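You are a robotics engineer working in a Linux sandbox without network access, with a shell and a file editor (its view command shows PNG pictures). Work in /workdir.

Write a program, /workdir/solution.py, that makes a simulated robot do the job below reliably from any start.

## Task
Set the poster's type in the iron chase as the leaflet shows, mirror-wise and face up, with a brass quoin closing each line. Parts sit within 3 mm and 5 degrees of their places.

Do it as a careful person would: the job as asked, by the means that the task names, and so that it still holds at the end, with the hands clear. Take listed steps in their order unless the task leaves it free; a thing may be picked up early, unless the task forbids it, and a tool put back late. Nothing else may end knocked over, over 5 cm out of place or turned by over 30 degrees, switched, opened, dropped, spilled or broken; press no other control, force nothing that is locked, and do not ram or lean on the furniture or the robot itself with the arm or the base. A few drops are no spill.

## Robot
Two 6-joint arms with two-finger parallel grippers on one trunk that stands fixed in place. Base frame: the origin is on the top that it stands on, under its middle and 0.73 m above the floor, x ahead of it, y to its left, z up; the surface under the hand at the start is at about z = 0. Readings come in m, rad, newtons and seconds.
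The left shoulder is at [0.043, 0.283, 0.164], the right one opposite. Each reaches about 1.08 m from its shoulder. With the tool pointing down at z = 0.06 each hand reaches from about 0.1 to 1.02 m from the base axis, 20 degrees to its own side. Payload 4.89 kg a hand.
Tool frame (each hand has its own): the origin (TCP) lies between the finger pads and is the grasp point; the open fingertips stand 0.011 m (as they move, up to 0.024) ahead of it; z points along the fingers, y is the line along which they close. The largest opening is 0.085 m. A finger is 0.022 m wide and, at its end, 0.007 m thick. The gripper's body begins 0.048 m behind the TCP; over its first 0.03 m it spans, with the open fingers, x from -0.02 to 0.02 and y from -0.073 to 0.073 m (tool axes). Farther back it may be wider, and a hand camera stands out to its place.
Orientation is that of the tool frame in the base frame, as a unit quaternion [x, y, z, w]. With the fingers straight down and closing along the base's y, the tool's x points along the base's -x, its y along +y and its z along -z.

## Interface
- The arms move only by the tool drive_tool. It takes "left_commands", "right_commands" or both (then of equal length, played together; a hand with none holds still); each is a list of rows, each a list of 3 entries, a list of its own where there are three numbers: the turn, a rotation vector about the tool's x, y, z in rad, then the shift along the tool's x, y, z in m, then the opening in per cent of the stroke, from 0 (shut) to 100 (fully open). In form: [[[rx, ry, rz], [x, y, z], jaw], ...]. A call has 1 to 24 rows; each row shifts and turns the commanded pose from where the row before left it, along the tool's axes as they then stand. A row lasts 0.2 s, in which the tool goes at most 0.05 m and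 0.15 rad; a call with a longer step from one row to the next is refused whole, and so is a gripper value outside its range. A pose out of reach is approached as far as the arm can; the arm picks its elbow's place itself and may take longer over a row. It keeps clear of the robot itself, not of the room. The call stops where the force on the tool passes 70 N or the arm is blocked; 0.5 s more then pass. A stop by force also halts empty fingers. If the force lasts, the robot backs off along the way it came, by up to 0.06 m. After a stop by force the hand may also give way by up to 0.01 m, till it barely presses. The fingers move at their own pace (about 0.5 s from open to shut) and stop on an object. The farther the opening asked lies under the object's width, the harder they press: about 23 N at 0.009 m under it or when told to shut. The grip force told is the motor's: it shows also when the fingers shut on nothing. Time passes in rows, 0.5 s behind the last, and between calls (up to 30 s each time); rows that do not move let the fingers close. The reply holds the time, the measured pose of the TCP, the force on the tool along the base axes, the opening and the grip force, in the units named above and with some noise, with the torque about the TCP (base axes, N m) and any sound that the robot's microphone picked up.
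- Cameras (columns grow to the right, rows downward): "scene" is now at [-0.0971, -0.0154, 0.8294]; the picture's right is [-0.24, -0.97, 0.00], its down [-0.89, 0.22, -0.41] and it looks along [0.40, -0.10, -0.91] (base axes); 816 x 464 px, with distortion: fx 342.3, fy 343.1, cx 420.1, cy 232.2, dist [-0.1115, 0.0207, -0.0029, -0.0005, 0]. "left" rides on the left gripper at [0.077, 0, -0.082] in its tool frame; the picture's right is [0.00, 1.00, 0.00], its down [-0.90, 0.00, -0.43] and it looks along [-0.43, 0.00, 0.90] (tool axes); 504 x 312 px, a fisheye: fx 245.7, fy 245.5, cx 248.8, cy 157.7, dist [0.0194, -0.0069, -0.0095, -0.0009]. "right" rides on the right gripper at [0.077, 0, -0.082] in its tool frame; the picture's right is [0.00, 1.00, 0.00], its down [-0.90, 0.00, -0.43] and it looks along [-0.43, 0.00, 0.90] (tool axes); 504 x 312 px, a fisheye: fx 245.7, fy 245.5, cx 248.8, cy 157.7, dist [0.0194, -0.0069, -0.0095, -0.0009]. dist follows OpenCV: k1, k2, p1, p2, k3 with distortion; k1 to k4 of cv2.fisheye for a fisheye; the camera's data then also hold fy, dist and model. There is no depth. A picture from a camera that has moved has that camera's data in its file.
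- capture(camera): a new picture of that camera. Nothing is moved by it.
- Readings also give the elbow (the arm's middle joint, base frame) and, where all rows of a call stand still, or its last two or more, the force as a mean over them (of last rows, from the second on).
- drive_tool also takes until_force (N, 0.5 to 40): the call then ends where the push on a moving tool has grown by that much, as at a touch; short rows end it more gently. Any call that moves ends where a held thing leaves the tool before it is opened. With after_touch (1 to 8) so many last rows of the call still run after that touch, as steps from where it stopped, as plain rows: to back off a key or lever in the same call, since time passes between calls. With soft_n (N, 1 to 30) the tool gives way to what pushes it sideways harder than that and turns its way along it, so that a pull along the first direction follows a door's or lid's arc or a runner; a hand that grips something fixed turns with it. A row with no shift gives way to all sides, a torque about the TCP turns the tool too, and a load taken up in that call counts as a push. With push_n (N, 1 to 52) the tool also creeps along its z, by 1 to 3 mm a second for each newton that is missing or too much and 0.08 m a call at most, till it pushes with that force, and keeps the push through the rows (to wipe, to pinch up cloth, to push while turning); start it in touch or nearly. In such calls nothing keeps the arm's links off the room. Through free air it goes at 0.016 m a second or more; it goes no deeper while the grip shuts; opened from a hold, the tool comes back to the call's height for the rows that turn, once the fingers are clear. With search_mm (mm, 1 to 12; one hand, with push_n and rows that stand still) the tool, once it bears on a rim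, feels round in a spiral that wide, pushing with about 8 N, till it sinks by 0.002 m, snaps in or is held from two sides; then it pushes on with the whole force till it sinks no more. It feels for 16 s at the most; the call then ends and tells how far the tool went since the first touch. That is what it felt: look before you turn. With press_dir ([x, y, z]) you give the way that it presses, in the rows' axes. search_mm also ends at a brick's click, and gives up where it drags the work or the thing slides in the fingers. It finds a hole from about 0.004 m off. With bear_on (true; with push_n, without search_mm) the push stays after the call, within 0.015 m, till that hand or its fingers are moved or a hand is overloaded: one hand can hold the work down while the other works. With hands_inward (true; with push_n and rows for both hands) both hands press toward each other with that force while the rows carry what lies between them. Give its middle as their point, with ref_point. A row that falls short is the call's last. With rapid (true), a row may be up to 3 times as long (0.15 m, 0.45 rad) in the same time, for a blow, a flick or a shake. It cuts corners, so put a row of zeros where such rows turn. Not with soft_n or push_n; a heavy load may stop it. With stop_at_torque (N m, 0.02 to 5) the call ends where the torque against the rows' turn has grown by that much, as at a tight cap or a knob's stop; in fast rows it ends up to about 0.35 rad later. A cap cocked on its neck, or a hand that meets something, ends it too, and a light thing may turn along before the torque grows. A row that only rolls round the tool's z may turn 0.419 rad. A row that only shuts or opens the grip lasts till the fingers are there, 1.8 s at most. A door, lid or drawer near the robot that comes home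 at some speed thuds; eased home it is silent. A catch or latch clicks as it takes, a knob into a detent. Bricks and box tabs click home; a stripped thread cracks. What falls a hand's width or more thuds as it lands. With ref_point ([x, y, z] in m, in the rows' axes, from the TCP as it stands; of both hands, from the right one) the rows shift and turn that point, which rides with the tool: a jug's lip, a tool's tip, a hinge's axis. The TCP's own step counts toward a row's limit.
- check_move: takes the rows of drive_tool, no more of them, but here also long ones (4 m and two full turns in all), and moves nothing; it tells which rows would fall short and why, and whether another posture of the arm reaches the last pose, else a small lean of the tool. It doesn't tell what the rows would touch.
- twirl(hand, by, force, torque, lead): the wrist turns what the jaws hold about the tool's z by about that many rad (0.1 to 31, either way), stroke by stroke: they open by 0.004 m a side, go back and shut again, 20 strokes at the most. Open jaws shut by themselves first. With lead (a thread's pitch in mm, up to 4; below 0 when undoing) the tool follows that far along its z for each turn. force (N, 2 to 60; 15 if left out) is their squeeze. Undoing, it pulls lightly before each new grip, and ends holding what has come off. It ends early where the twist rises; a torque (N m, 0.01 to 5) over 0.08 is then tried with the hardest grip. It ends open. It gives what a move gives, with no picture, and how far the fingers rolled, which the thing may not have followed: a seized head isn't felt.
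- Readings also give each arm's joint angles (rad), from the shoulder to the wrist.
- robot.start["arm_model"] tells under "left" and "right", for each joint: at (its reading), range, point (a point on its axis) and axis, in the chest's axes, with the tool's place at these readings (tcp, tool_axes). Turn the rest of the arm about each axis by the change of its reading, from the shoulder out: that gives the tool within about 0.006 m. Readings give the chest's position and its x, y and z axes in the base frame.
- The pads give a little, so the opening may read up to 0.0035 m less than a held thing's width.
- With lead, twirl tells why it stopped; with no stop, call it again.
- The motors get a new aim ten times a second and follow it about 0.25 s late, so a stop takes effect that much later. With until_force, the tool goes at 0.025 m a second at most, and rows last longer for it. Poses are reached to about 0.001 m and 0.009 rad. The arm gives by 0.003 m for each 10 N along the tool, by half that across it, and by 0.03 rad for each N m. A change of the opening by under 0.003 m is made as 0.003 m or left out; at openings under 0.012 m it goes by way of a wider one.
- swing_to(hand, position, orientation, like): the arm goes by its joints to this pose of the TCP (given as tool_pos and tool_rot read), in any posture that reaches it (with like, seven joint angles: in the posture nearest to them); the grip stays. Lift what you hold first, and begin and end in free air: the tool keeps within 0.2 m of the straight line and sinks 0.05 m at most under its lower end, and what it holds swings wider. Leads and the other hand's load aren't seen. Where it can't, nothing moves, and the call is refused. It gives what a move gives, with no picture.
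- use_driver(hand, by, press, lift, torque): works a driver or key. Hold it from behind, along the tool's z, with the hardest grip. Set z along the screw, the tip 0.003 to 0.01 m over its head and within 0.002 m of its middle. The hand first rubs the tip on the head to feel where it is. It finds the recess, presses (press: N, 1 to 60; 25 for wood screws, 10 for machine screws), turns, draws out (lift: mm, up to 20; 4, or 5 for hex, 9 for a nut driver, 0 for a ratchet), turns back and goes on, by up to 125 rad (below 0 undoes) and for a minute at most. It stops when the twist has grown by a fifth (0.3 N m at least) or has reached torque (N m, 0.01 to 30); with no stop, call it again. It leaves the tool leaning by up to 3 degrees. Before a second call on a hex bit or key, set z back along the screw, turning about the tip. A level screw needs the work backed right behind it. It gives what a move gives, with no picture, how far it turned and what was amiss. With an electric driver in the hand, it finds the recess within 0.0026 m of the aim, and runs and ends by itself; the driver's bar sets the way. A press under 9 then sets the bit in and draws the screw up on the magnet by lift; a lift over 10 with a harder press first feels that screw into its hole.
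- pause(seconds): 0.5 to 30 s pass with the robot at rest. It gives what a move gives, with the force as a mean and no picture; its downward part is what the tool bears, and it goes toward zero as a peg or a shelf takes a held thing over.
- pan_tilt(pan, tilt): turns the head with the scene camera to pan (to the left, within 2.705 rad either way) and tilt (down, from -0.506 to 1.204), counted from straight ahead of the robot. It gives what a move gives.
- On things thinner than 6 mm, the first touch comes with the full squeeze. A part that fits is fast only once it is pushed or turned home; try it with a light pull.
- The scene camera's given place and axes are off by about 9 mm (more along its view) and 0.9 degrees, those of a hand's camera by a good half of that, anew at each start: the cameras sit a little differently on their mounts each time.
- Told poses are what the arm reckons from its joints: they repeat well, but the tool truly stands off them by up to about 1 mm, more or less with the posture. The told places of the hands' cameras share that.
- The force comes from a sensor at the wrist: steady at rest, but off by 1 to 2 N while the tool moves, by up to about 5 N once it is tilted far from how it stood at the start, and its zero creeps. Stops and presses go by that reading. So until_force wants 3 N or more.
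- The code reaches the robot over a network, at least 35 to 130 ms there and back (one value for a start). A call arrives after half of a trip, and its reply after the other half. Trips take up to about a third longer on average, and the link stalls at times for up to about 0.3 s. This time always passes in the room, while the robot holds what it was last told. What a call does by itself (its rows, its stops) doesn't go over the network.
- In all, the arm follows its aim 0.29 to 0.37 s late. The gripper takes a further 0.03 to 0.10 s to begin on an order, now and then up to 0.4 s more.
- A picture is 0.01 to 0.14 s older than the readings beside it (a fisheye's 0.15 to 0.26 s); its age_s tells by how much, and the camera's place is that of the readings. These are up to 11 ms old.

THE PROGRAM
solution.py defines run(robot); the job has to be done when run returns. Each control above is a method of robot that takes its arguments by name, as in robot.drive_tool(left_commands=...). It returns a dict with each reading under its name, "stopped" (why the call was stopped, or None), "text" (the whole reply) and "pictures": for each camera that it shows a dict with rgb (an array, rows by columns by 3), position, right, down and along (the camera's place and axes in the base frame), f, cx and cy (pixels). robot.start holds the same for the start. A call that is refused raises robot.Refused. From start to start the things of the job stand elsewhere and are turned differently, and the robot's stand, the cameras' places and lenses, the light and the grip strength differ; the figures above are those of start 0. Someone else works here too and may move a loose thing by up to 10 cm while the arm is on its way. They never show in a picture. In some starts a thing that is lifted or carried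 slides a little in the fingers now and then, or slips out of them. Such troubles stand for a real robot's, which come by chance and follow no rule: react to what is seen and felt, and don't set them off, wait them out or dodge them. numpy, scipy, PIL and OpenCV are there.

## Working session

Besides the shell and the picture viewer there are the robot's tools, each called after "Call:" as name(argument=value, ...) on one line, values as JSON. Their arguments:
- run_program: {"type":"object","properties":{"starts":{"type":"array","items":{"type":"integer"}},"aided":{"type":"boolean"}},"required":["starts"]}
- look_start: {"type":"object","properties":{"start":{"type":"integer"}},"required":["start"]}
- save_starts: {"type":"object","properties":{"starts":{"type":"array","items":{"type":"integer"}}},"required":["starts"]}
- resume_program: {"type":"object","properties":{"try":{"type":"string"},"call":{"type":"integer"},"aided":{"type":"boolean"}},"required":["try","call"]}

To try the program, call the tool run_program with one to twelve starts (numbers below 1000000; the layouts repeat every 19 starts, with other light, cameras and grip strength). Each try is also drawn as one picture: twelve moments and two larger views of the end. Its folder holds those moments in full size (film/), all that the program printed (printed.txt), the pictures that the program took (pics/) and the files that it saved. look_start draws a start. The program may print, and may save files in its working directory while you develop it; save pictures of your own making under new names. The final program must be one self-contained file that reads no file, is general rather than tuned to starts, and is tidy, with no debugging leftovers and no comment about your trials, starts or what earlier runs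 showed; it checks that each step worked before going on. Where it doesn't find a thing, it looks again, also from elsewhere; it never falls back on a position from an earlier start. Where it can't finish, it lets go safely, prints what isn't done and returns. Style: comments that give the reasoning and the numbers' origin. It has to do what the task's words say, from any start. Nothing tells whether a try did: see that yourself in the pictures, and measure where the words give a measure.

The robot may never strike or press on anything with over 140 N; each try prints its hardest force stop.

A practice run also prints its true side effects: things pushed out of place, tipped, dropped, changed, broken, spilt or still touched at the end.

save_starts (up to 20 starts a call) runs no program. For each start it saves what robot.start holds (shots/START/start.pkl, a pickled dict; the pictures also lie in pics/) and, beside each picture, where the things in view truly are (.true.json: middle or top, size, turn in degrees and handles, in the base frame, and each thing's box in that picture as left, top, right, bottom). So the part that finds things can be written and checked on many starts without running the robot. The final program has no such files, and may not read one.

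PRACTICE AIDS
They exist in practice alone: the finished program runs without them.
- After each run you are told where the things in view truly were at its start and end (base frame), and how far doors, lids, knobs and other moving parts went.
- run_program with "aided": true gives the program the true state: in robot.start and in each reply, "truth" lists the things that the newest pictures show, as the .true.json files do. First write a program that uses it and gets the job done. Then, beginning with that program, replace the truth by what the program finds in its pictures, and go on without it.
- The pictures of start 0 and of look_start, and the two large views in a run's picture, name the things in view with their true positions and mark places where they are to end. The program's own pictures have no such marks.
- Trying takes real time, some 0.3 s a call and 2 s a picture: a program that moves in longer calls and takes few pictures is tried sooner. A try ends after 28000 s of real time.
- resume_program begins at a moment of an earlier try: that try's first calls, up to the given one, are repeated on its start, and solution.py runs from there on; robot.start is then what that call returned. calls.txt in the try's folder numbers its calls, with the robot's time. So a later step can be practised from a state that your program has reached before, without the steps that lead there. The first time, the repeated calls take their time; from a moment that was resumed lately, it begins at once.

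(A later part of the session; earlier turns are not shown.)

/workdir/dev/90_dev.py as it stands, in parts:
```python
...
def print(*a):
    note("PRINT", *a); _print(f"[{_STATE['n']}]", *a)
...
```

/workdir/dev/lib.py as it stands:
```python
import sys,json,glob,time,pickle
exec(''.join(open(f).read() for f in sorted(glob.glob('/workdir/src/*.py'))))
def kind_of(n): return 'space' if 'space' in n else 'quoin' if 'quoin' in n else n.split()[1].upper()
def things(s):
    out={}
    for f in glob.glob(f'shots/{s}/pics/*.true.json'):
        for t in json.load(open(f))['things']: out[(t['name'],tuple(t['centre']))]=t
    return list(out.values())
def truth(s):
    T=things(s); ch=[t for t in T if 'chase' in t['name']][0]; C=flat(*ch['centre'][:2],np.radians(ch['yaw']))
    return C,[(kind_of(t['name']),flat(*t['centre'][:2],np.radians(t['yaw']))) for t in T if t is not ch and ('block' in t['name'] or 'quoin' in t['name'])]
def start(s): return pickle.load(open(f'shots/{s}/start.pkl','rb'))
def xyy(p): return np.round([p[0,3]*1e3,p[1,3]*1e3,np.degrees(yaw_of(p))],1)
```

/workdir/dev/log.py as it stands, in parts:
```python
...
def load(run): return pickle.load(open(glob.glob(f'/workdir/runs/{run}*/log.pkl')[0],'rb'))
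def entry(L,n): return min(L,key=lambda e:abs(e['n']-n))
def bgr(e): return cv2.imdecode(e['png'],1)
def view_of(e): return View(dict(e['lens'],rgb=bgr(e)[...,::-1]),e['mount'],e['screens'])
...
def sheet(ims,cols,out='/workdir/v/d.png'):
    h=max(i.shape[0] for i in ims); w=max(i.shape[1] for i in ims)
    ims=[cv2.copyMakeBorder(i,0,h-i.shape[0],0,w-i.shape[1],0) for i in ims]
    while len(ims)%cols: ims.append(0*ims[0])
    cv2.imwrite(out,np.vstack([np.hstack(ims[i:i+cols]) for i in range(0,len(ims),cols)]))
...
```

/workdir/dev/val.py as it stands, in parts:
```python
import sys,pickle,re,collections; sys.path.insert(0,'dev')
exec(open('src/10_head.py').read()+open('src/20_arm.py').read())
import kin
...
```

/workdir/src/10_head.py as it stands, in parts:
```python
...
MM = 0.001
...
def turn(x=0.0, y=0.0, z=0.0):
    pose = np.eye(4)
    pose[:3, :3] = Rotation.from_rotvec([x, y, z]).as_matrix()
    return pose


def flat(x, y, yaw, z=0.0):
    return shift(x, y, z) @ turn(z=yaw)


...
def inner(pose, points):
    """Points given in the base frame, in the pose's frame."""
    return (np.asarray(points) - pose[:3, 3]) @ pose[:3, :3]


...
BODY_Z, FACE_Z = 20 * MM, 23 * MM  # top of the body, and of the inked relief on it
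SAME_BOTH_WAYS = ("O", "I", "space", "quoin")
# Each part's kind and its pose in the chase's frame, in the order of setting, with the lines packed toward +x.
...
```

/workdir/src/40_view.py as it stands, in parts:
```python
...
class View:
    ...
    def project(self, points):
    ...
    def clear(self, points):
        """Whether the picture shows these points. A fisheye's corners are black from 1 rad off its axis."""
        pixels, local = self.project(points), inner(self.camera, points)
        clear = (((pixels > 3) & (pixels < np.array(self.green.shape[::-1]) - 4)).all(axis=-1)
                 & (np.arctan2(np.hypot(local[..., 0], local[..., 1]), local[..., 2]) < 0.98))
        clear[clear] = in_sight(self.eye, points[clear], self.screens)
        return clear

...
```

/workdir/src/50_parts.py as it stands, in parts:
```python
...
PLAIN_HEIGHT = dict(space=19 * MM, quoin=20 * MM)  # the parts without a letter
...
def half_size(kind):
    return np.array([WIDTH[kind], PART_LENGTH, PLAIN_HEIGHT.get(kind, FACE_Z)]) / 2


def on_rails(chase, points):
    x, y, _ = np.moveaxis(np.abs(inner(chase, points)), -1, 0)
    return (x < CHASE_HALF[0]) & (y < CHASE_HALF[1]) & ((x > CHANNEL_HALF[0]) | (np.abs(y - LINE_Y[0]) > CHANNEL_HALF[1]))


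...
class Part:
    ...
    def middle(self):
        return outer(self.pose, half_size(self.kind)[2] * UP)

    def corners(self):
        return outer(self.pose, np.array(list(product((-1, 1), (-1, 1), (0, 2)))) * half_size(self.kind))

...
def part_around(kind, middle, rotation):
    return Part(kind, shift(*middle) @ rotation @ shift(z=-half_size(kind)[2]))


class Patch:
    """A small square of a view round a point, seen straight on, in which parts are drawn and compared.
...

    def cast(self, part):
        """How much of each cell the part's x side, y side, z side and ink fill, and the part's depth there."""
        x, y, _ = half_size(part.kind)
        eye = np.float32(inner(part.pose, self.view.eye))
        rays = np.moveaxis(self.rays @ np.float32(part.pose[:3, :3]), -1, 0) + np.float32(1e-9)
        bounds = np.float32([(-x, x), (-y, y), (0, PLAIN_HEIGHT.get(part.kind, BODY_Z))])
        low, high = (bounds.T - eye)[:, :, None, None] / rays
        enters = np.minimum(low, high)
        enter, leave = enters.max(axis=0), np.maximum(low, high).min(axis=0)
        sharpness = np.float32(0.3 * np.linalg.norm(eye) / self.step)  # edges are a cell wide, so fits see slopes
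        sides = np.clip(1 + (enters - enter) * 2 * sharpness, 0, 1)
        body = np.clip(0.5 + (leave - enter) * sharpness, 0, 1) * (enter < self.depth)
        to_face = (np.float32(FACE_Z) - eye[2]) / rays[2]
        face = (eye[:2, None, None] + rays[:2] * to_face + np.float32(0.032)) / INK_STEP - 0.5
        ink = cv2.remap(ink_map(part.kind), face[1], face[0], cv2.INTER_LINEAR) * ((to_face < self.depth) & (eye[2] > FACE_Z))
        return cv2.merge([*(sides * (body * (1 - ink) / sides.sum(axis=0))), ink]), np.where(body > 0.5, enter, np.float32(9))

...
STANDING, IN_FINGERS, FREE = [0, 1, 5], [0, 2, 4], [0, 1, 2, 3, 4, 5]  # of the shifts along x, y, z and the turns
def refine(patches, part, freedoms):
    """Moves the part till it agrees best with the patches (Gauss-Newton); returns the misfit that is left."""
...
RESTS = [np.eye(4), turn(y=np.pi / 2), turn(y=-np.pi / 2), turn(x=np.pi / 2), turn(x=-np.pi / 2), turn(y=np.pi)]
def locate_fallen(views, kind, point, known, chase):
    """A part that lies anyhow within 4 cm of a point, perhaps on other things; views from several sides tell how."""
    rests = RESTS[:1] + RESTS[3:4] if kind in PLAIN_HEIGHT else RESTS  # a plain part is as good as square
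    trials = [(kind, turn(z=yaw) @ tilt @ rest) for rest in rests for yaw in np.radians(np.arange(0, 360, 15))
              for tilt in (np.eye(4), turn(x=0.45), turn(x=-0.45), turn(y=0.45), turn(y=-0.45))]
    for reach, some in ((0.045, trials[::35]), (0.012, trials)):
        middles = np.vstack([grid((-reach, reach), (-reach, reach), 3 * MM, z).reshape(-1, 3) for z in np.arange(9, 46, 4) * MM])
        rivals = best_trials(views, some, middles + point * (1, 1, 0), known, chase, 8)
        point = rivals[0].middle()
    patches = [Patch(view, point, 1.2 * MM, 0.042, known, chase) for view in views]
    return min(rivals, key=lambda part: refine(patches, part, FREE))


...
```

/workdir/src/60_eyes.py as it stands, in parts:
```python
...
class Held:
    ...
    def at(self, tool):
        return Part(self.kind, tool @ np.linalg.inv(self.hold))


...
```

Call:
run_program(starts=[10], aided=true)

```text
start 10: the program ran to its end; ended at 546 s after 403 calls; force stops 0; side effects: none; picture: runs/011_start10/film.png
truly, at the start (base frame, m): iron chase middle [0.351, 0.013, 0.009], turned -95.0 degrees; letter r type block middle [0.327, -0.368, 0.012], turned -58.0 degrees; letter o type block middle [0.505, -0.205, 0.012], turned -108.0 degrees; letter d type block middle [0.388, -0.309, 0.012], turned -107.0 degrees; letter a type block middle [0.359, -0.438, 0.012], turned -95.0 degrees; blank space block middle [0.37, 0.233, 0.01], turned 166.0 degrees; letter d type block middle [0.38, -0.229, 0.012], turned -138.0 degrees; letter e type block middle [0.183, -0.216, 0.012], turned -110.0 degrees; brass quoin middle [0.451, 0.197, 0.01], turned 151.0 degrees; letter l type block middle [0.498, 0.101, 0.012], turned -143.0 degrees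; letter e type block middle [0.34, 0.304, 0.012], turned 35.0 degrees; letter i type block middle [0.598, 0.277, 0.012], turned 83.0 degrees; letter t type block middle [0.19, -0.039, 0.012], turned -13.0 degrees; letter u type block middle [0.197, 0.338, 0.012], turned 168.0 degrees; letter r type block middle [0.184, 0.07, 0.012], turned -178.0 degrees; letter a type block middle [0.492, 0.381, 0.012], turned 150.0 degrees
truly, at the end (base frame, m): iron chase middle [0.351, 0.013, 0.009], turned -95.0 degrees; letter r type block middle [0.327, -0.368, 0.012], turned -58.0 degrees; letter o type block middle [0.378, -0.05, 0.02], turned -95.0 degrees; letter d type block middle [0.387, 0.052, 0.02], turned -95.0 degrees; letter a type block middle [0.383, 0.005, 0.02], turned -95.0 degrees; blank space block middle [0.386, 0.029, 0.018], turned 85.0 degrees; letter d type block middle [0.38, -0.023, 0.02], turned -95.0 degrees; letter e type block middle [0.183, -0.216, 0.012], turned -110.0 degrees; brass quoin middle [0.213, 0.068, 0.01], turned 90.0 degrees; letter l type block middle [0.498, 0.101, 0.012], turned -143.0 degrees; letter e type block middle [0.39, 0.078, 0.02], turned -95.0 degrees; letter i type block middle [0.598, 0.277, 0.012], turned 83.0 degrees; letter t type block middle [0.19, -0.039, 0.012], turned -13.0 degrees; letter u type block middle [0.197, 0.338, 0.012], turned 168.0 degrees; letter r type block middle [0.375, -0.077, 0.02], turned -95.0 degrees; letter a type block middle [0.492, 0.381, 0.012], turned 150.0 degrees
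[244] Trying again: the quoin has slid in the fingers.
[265] Trying again: the quoin has slid in the fingers.
[286] Trying again: the quoin has slid in the fingers.
[307] Trying again: the quoin has slid in the fingers.
[328] Trying again: the quoin has slid in the fingers.
[349] Trying again: the quoin has slid in the fingers.
[370] Trying again: the quoin has slid in the fingers.
[391] Trying again: the quoin has slid in the fingers.
[391] Giving up: the quoin could not be set.
[403] 7 of 16 parts are set.
pictures 62 calls 403 robot s 545.8 real s 429
```

```bash
cd /workdir; grep -v " seen " runs/011_start10/notes.txt | cut -c1-200 | head -150; python3 dev/log.py 011 1.6 244 265 286 137
```

```text
[28 33s 22r] calibrated left [  3.9  -1.3 -10.4   0.9   4.5  -5.6] (350.8 12.5 -95.2) 0.18 5
[52 67s 43r] calibrated right [ 1.3  3.1 -0.9 -6.6  0.5  7.2] (351.1 12.9 -95.2) 0.17 5
[57 70s 61r] search (R D A space E U) 0.298 0 0 1
[61 85s 65r] search (R D A U) 0.296 0.051 0 1
[65 94s 74r] search (U) 0.051 0.051 0 1
[71 103s 82r] ===== R
[71 103s 82r] option R (183.1 69.7 -177.6) left 1.5 True 0 -1
[75 110s 87r] option R (183.8 70.2 -177.7) left 0.6 True 0 -1
[84 123s 96r] in hand [-0.2  0.   0.1] [-0. -5. -0.] 0.96 TRUE r [-0.3  0.7 -0.2] yaw 0 tilt 8
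[84 123s 96r] chase (0.9 -0.6 -0.1) 1
[85 126s 98r]   feel [-4.5 -2.5 15. ] False [-4.6 -2.6 15.7] [-0.2  0.1  0.4]
[86 127s 99r]   feel [-4.5 -2.5  9.5] False [-4.7 -2.6 10.4] [0.1 0.  0.2]
[87 129s 101r]   feel [-4.5  4.  10.4] True [-4.2 -0.1 10.7] [ 1.  -0.1  0.2]
[88 131s 102r]   feel [-4.5 -0.4  4.5] False [-4.3 -0.7  4.6] [-0.3  0.3  0.1]
[89 133s 104r]   feel [ 6.  -0.4  4.6] True [-0.7 -0.2  4.6] [0.  0.8 0.1]
[93 137s 106r] chase (-0.5 0.6 -0.1) 1
[93 137s 106r] in place R (-0.9 -0.2 0.7) 0.92 TRUE r [-0.6 -0.3  0.5] yaw 0 tilt 0
[93 137s 106r] ===== O
[93 137s 106r] option O (504.9 -204.7 72.8) left 1.3 True 0 -1
[97 141s 110r] option O (504.5 -204.8 72.1) left 1.1 True 0 -1
[106 152s 117r] in hand [-0.1  0.   1.2] [ 0.  -2.4  0. ] 0.94 TRUE o [-0.   0.7  0.7] yaw 1 tilt 8
[106 152s 118r] chase (-0.3 -0.4 0.1) 0.82
[107 155s 119r]   feel [-4.5 -2.5 15. ] False [-5.1 -2.8 15.5] [ 0.3 -0.1 -0.1]
[108 156s 120r]   feel [-4.5 -2.5  9.5] False [-5.  -2.8 10. ] [ 0.1 -0.5  0.2]
[109 158s 121r]   feel [-4.5  4.  10. ] True [-4.8  0.1  9.8] [ 1.  -0.4 -0.1]
[110 160s 123r]   feel [-4.5 -0.2  4.5] False [-4.5 -0.3  4.5] [-0.3  0.1  0. ]
[111 162s 125r]   feel [ 6.  -0.2  4.5] True [ 0.1 -0.1  4.4] [-0.1  0.7  0.4]
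[115 166s 127r] chase (0.3 0 0) 0.79
[115 166s 127r] in place O (-0.6 -0.2 -0.5) 0.93 TRUE o [-1.2  0.3  0.5] yaw 0 tilt 0
[115 166s 127r] ===== D
[115 166s 127r] option D (379.5 -229.3 -137.9) left 0.8 True 0 -1
[119 170s 133r] option D (379.6 -229.1 -137.9) left 0.5 True 0 -1
[128 182s 141r] in hand [-0.7  0.  -2.4] [ 0.  -2.8 -0. ] 0.95 TRUE d [-0.1  0.7 -2.6] yaw 0 tilt 7
[128 182s 141r] chase (0.2 -0.3 0.1) 0.94
[129 185s 143r]   feel [-4.5 -2.5 15. ] False [-3.8 -2.4 15.3] [-0.2 -0.1  0. ]
[130 187s 143r]   feel [-4.5 -2.5  9.5] False [-3.8 -2.5  9.9] [ 0.2 -0.2  0. ]
[131 188s 145r]   feel [-4.5  4.   9.9] True [-3.8 -0.2  9.9] [ 1.   0.2 -0.2]
[132 190s 147r]   feel [-4.5 -0.5  4.5] False [-5.  -0.8  4.8] [-0.1  0.2  0.1]
[133 193s 149r]   feel [ 6.  -0.5  4.8] True [ 0.2 -0.4  4.8] [ 0.   1.3 -0.1]
[137 196s 151r] chase (-0.1 0.2 -0.1) 0.97
[137 196s 151r] in place D (-1 0.4 0.3) 0.94 TRUE d [-1.2  0.8  0.5] yaw 0 tilt 0
[137 196s 151r] ===== A
[137 196s 151r] option A (358.9 -438.1 -95.7) left 1.4 True 0 -1
[141 201s 155r] option A (358.1 -437.7 -95.4) left 0.8 True 0 -1
[150 215s 166r] in hand [ 0.2 -0.   0. ] [-0.  -3.9 -0. ] 0.93 TRUE a [ 0.4  0.  -0.3] yaw -0 tilt 8
[150 215s 166r] chase (-0.2 -0.2 0.1) 0.91
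[151 219s 168r]   feel [-4.5 -2.5 15. ] False [-3.5 -3.2 15.1] [0.1 0.  0. ]
[152 220s 170r]   feel [-4.5 -2.5  9.5] False [-3.5 -2.9  9.7] [0.2 0.  0.3]
[153 222s 171r]   feel [-4.5  4.   9.7] True [-4.  -0.4 10.4] [ 0.8 -0.4  0.1]
[154 224s 173r]   feel [-4.5 -0.7  4.5] False [-4.1 -0.3  4. ] [-0.3 -0.4  0.1]
[155 226s 175r]   feel [ 6.  -0.7  4. ] True [ 0.1 -0.7  3.9] [ 0.4  1.5 -0.1]
[159 230s 177r] chase (0.1 0.2 0) 0.97
[159 230s 177r] in place A (-0.4 0.4 0.3) 0.91 TRUE a [-0.3  0.4  0.5] yaw 0 tilt 0
[159 230s 177r] ===== space
[159 230s 177r] option space (370.5 233.9 165.6) left 1.3 True 0 -1
[163 235s 182r] option space (369.1 233.1 166.4) left 0.6 True 0 -1
[172 248s 191r] in hand [ 2.6  0.  -0.5] [-0.  -7.5 -0. ] 0.77 TRUE space [ 1.4 -0.  -0.2] yaw 180 tilt 7
[172 248s 191r] chase (0.1 0 -0.3) 0.89
[173 250s 193r]   feel [-4.5 -2.5 15. ] False [-4.7 -2.2 15.4] [ 0.3 -0.1  0. ]
[174 252s 194r]   feel [-4.5 -2.5  9.5] False [-4.5 -2.  10.3] [ 0.1 -0.1  0.2]
[175 254s 195r]   feel [-4.5  4.  10.3] True [-4.3 -0.1 10.4] [ 0.5 -0.3  0.2]
[176 255s 197r]   feel [-4.5 -0.4  4.5] False [-4.5 -0.6  4.4] [-0.2 -0.2  0.3]
[177 257s 199r]   feel [ 6.  -0.4  4.4] True [-1.2 -0.3  4.5] [0.2 1.9 0.6]
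[181 261s 202r] chase (-0.1 0.5 0.1) 0.97
[181 261s 202r] in place space (0.3 0.1 1) 0.95 TRUE space [-1.1  0.6  0.5] yaw -180 tilt 0
[181 261s 202r] ===== D
[181 261s 202r] option D (388.1 -308.8 -106.5) left 1.2 True 0 -1
[185 266s 207r] option D (445.6 -304.9 -105.1) left 0.7 True 0 -1
[189 269s 209r] option D (445.5 -305 -104.9) left 0.7 True 0 -1
[198 281s 218r] in hand [ 0.7  0.  -3.1] [-0.   0.4  0. ] 0.92 TRUE d [-0.9 -0.2 -2.1] yaw 0 tilt 8
[198 281s 218r] chase (0.7 -0.1 -0) 0.83
[199 284s 220r]   feel [-4.5 -2.5 15. ] False [-4.  -3.  14.5] [-0.2  0.1 -0.2]
[200 285s 221r]   feel [-4.5 -2.5  9.5] False [-4.  -2.8  9.9] [-0.5  0.4  1.9]
[201 287s 223r]   feel [-4.5  4.   9.9] True [-3.9  0.   9.6] [ 1.1 -0.1  0.5]
[202 289s 225r]   feel [-4.5 -0.3  4.5] False [-4.3 -0.1  4.4] [-0.3  0.   0.3]
[203 292s 228r]   feel [ 6.  -0.3  4.4] True [0.4 0.1 4.6] [0.  1.9 0.2]
[207 295s 231r] chase (-0.8 0.2 0) 0.92
[207 295s 231r] in place D (-0.2 -0.3 1) 0.93 TRUE d [-0.8  0.4  0.5] yaw 0 tilt 0
[207 295s 231r] ===== E
[207 295s 231r] option E (340.2 303.1 35.4) left 1.5 True 0 -1
[212 303s 237r] option E (340.5 303.3 34.7) left 0.8 True 0 -1
[222 319s 250r] in hand [ 2.4 -0.  -1.9] [0.  0.6 0. ] 0.91 TRUE e [0.3 0.5 0.9] yaw 0 tilt 7
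[222 319s 250r] chase (0.5 -0.2 0) 0.91
[223 322s 252r]   feel [-4.5 -2.5 15. ] False [-3.9 -3.4 15.4] [-0.1  0.2  0.1]
[224 323s 254r]   feel [-4.5 -2.5  9.5] False [-3.8 -3.  10.1] [ 0.4 -0.2 -0.2]
[225 325s 255r]   feel [-4.5  4.  10.1] True [-3.3  0.1 10. ] [ 0.5 -0.2 -0.1]
[226 327s 257r]   feel [-4.5 -0.2  4.5] False [-5.1  0.1  4.8] [-0.3  0.1  0.1]
[227 330s 260r]   feel [ 6.  -0.2  4.8] True [ 0.  -0.3  4.7] [-0.1  1.8 -0.4]
[231 333s 263r] chase (-0.2 0.1 0) 0.98
[231 333s 263r] in place E (-1.2 0.3 1.1) 0.93 TRUE e [-0.9  0.2  0.5] yaw 0 tilt 0
[231 333s 263r] ===== quoin
[231 333s 263r] option quoin (450.5 196.2 151.1) left 0.7 True 0 -1
[235 339s 268r] option quoin (450.6 196.7 151.5) left 0.4 True 0 -1
[244 352s 278r] in hand [ 3.2  0.  -3.4] [ 0.  -2.8  0. ] 0.87 TRUE quoin [-0.2  0.2 -0.5] yaw -180 tilt 8
[244 352s 278r] PRINT Trying again: the quoin has slid in the fingers.
[244 352s 278r] clearing (212.5 62.5 -135) [0. 0. 1.] -1
[252 363s 286r] option quoin (212.5 62.5 -135) left 0.5 True 0 -1
[256 365s 290r] option quoin (213.5 64.4 45.3) left 0.4 True 0 -1
[265 376s 297r] in hand [ 4.6  0.  -4.2] [-0.  -8.3  0. ] 0.88 TRUE quoin [-0.9 -0.2 -0.2] yaw -179 tilt 7
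[265 376s 297r] PRINT Trying again: the quoin has slid in the fingers.
[265 376s 298r] clearing (212.5 62.5 -90) [0. 0. 1.] -0.99
[273 389s 309r] option quoin (212.5 62.5 -90) left 0.6 True 0 -1
[277 392s 312r] option quoin (213 68 90.1) left 0.4 True 0 -1
[286 402s 319r] in hand [ 3.5 -0.  -3.2] [-0.  -3.2  0. ] 0.87 TRUE quoin [-0.5 -0.2 -0.2] yaw -180 tilt 7
[286 402s 319r] PRINT Trying again: the quoin has slid in the fingers.
[286 402s 319r] clearing (212.5 62.5 -135) [0. 0. 1.] -1
[294 414s 329r] option quoin (212.5 62.5 -135) left 0.5 True 0 -1
[298 416s 332r] option quoin (214.6 64.4 45.6) left 0.4 True 0 -1
[307 428s 341r] in hand [ 5.3  0.  -4.4] [ 0.  -7.3  0. ] 0.88 TRUE quoin [-0.5  0.6  0.5] yaw -180 tilt 8
[307 428s 341r] PRINT Trying again: the quoin has slid in the fingers.
[307 428s 341r] clearing (212.5 62.5 -90) [0. 0. 1.] -0.99
[315 440s 351r] option quoin (212.5 62.5 -90) left 0.6 True 0 -1
[319 442s 353r] option quoin (212.1 68.6 90.3) left 0.5 True 0 -1
[328 453s 360r] in hand [ 3.5 -0.  -3. ] [-0.  -3.7  0. ] 0.87 TRUE quoin [0.4 0.6 0.1] yaw 180 tilt 7
[328 453s 360r] PRINT Trying again: the quoin has slid in the fingers.
[328 453s 360r] clearing (212.5 62.5 -135) [0. 0. 1.] -1
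[336 465s 368r] option quoin (212.5 62.5 -135) left 0.5 True 0 -1
[340 467s 372r] option quoin (214.4 64.4 44.3) left 0.4 True 0 -1
[349 478s 379r] in hand [ 5.9 -0.  -6.3] [-0.  -9.3  0. ] 0.88 TRUE quoin [-0.8  0.2 -0.6] yaw -180 tilt 7
[349 478s 379r] PRINT Trying again: the quoin has slid in the fingers.
[349 478s 379r] clearing (212.5 62.5 -90) [0. 0. 1.] -0.99
[357 490s 389r] option quoin (212.5 62.5 -90) left 0.6 True 0 -1
[361 492s 391r] option quoin (211.8 68.9 90.2) left 0.5 True 0 -1
[370 503s 399r] in hand [ 4.2 -0.  -3.1] [ 0.  -4.9 -0. ] 0.87 TRUE quoin [ 0.6 -0.1 -0.2] yaw -180 tilt 7
[370 503s 399r] PRINT Trying again: the quoin has slid in the fingers.
[370 503s 399r] clearing (212.5 62.5 -135) [0. 0. 1.] -1
[378 515s 407r] option quoin (212.5 62.5 -135) left 0.5 True 0 -1
[382 517s 410r] option quoin (214.7 66 46) left 0.4 True 0 -1
[391 528s 417r] in hand [ 5.3  0.  -4.9] [ 0.  -6.8  0. ] 0.88 TRUE quoin [-0.2  0.3 -0.4] yaw -180 tilt 7
[391 528s 417r] PRINT Trying again: the quoin has slid in the fingers.
[391 528s 417r] PRINT Giving up: the quoin could not be set.
[391 528s 418r] clearing (212.5 62.5 -90) [0. 0. 1.] -0.99
[403 546s 429r] PRINT 7 of 16 parts are set.
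```

View /workdir/v/d.png

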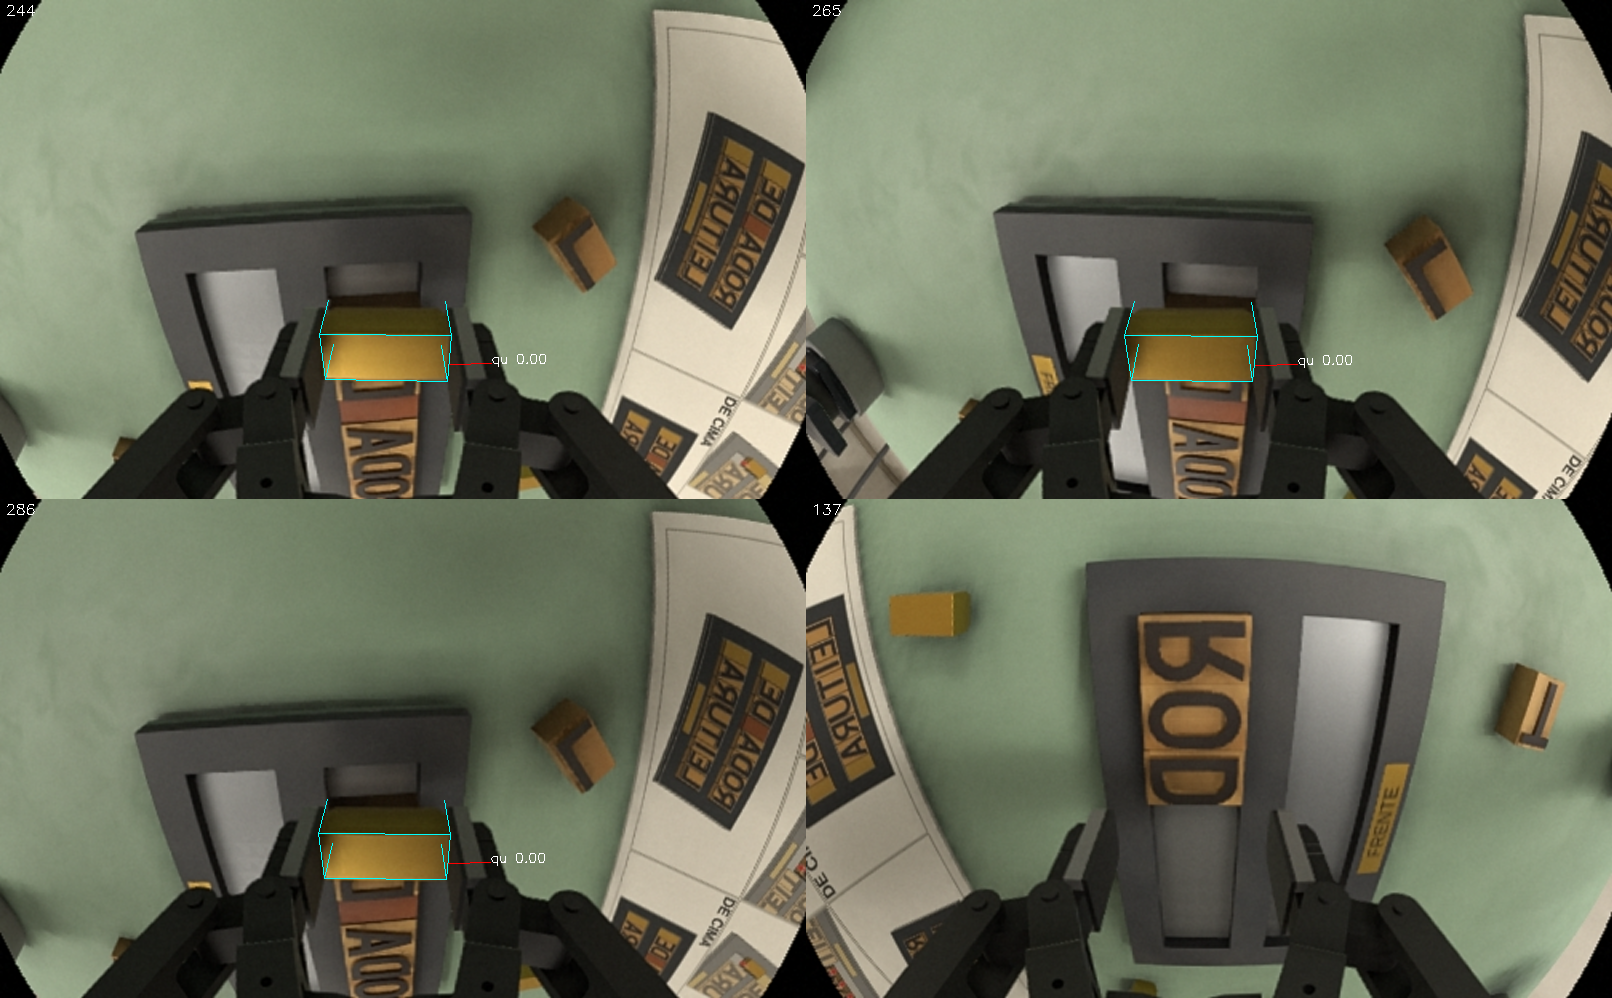

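```bash
cd /workdir; python3 - <<'EOF'
exec(open('/workdir/dev/log.py').read())
L=load('011'); ims=[]
for n in (265,235,256,277,172,163):
    e=entry(L,n); v=view_of(e)
    t=[t for t in e['truth'] if ('quoin' if n>200 else 'space') in t['name']][0]
    p=part_around('quoin' if n>200 else 'space',t['centre'],turn(z=np.radians(t['yaw'])))
    if e['held']: p=Held(**e['held']).at(e['tool']['left'])
    c=v.project(p.middle()).astype(int); im=cv2.resize(bgr(e),None,fx=5,fy=5,interpolation=cv2.INTER_CUBIC); im=np.uint8(255*(im/255.)**.7)
    for q in (v.project(p.corners())+.5)*5: cv2.circle(im,tuple(map(int,q)),2,(255,255,0),-1)
    ims.append(im[(c[1]-45)*5:(c[1]+45)*5,(c[0]-55)*5:(c[0]+55)*5])
sheet(ims,3)
EOF
```

```text
(no output)
```

View /workdir/v/d.png

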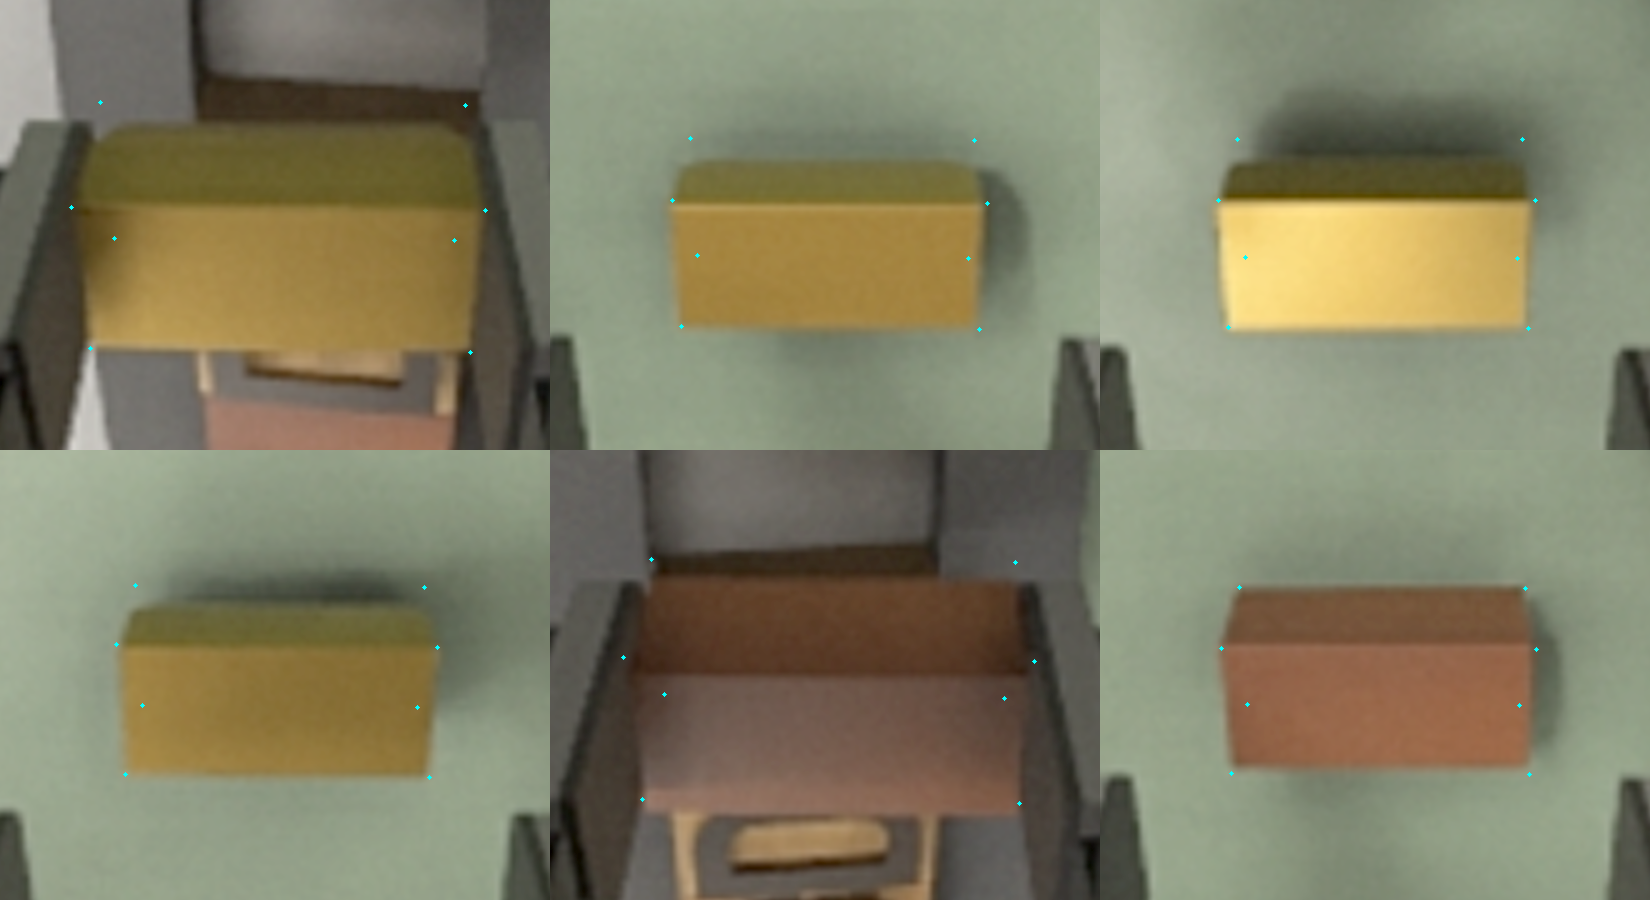

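```bash
cd /workdir; python3 - <<'EOF'
p='src/50_parts.py'; s=open(p).read()
a=s.index('    def cast(self, part):'); b=s.index('        to_face =')
s=s[:a]+'''    def cast(self, part):
        """How much of each cell the part's x side, y side, z side and ink fill, and the part's depth there."""
        normals, offsets = faces(part.kind)
        eye, rays = np.float32(inner(part.pose, self.view.eye)), np.float32(part.pose[:3, :3].T) @ self.rays.reshape(-1, 3).T
        heights = normals @ eye - offsets
        # A ray is inside once it is through all faces that look toward the eye, and till it meets any other.
        lengths = np.abs(heights)[:, None] / np.maximum(-np.sign(heights)[:, None] * normals @ rays, 1e-6)
        lengths, rays = lengths.reshape(-1, *self.depth.shape), rays.reshape(-1, *self.depth.shape)
        axes = np.abs(normals).argmax(axis=1)
        enters = np.array([lengths[(heights > 0) & (axes == axis)].max(axis=0, initial=-9) for axis in range(3)])
        enter, leave = enters.max(axis=0), lengths[heights <= 0].min(axis=0)
        sharpness = np.float32(0.3 * np.linalg.norm(eye) / self.step)  # edges are a cell wide, so fits see slopes
        sides = np.clip(1 + (enters - enter) * 2 * sharpness, 0, 1)
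        body = np.clip(0.5 + (leave - enter) * sharpness, 0, 1) * (enter < self.depth)
'''+s[b:]
s=s.replace('''def on_rails(''','''@cache
def faces(kind):
    """The outward normals and the offsets of the planes that bound a part's body."""
    x, y, _ = half_size(kind)
    planes = [(0, 0, 1, PLAIN_HEIGHT.get(kind, BODY_Z)), (0, 0, -1, 0)]
    for way in (-1, 1):
        planes += [(way, 0, 0, x), (0, way, 0, y)]
        if kind == "quoin":
            planes += [(way, 0, -TAPER / TAPER_HEIGHT, x - TAPER), (0, way, -TAPER / TAPER_HEIGHT, y - TAPER)]
    planes = np.float32(planes)
    return planes[:, :3], planes[:, 3]


def on_rails(''',1)
s=s.replace("rests = RESTS[:1] + RESTS[3:4] if kind in PLAIN_HEIGHT else RESTS  # a plain part is as good as square",
 'rests = RESTS[:1] + RESTS[3:4] if kind == "space" else RESTS  # the space is plain and as good as square')
open(p,'w').write(s)
p='src/10_head.py'; s=open(p).read()
s=s.replace('''SAME_BOTH_WAYS =''','''TAPER, TAPER_HEIGHT = 3 * MM, 9 * MM  # a quoin is a wedge: all four sides draw in toward its underside
SAME_BOTH_WAYS =''',1)
open(p,'w').write(s)
EOF
cat > dev/t5.py <<'EOF'
exec(open('/workdir/dev/log.py').read())
L=load('010'); P=[]
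for t in [(.451,.197,151),(.501,-.112,77)]:
    part=Part('quoin',flat(t[0],t[1],np.radians(t[2])))
    for e in L:
        if e['camera']=='scene' or e['n']<53: continue
        v=view_of(e)
        if v.clear(part.corners()).all() and np.linalg.norm(v.eye-part.middle())<.4: P.append((Patch(v,part.middle(),.7*MM,.035),part.pose))
L=load('011')
for n in (235,256,277,298,319):
    e=entry(L,n); t=[t for t in e['truth'] if 'quoin' in t['name']][0]; part=Part('quoin',flat(*t['centre'][:2],np.radians(t['yaw'])))
    P.append((Patch(view_of(e),part.middle(),.7*MM,.035),part.pose))
print(len(P))
for TAPER,TAPER_HEIGHT in [(1e-6,9),(2,6),(2,9),(3,5),(3,7),(3,9),(3,12),(4,6),(4,8),(4,10),(4,12),(5,8),(5,10)]:
    TAPER*=MM; TAPER_HEIGHT*=MM; faces.cache_clear(); m=[]
    for patch,pose in P:
        p=Part('quoin',pose.copy()); refine([patch],p,STANDING); m.append(p.match)
    print(TAPER,TAPER_HEIGHT,np.round(np.mean(m),4),np.round(np.mean(m[-5:]),4))
EOF
python3 dev/t5.py
```

```text
32
1e-09 0.009000000000000001 0.9813 0.957
0.002 0.006 0.9897 0.9745
0.002 0.009000000000000001 0.9902 0.9753
0.003 0.005 0.9904 0.9762
0.003 0.007 0.9922 0.9805
0.003 0.009000000000000001 0.9927 0.9811
0.003 0.012 0.9926 0.981
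0.004 0.006 0.9918 0.9795
0.004 0.008 0.9928 0.981
0.004 0.01 0.9926 0.9793
0.004 0.012 0.9921 0.9787
0.005 0.008 0.9926 0.9811
0.005 0.01 0.9911 0.9738
```

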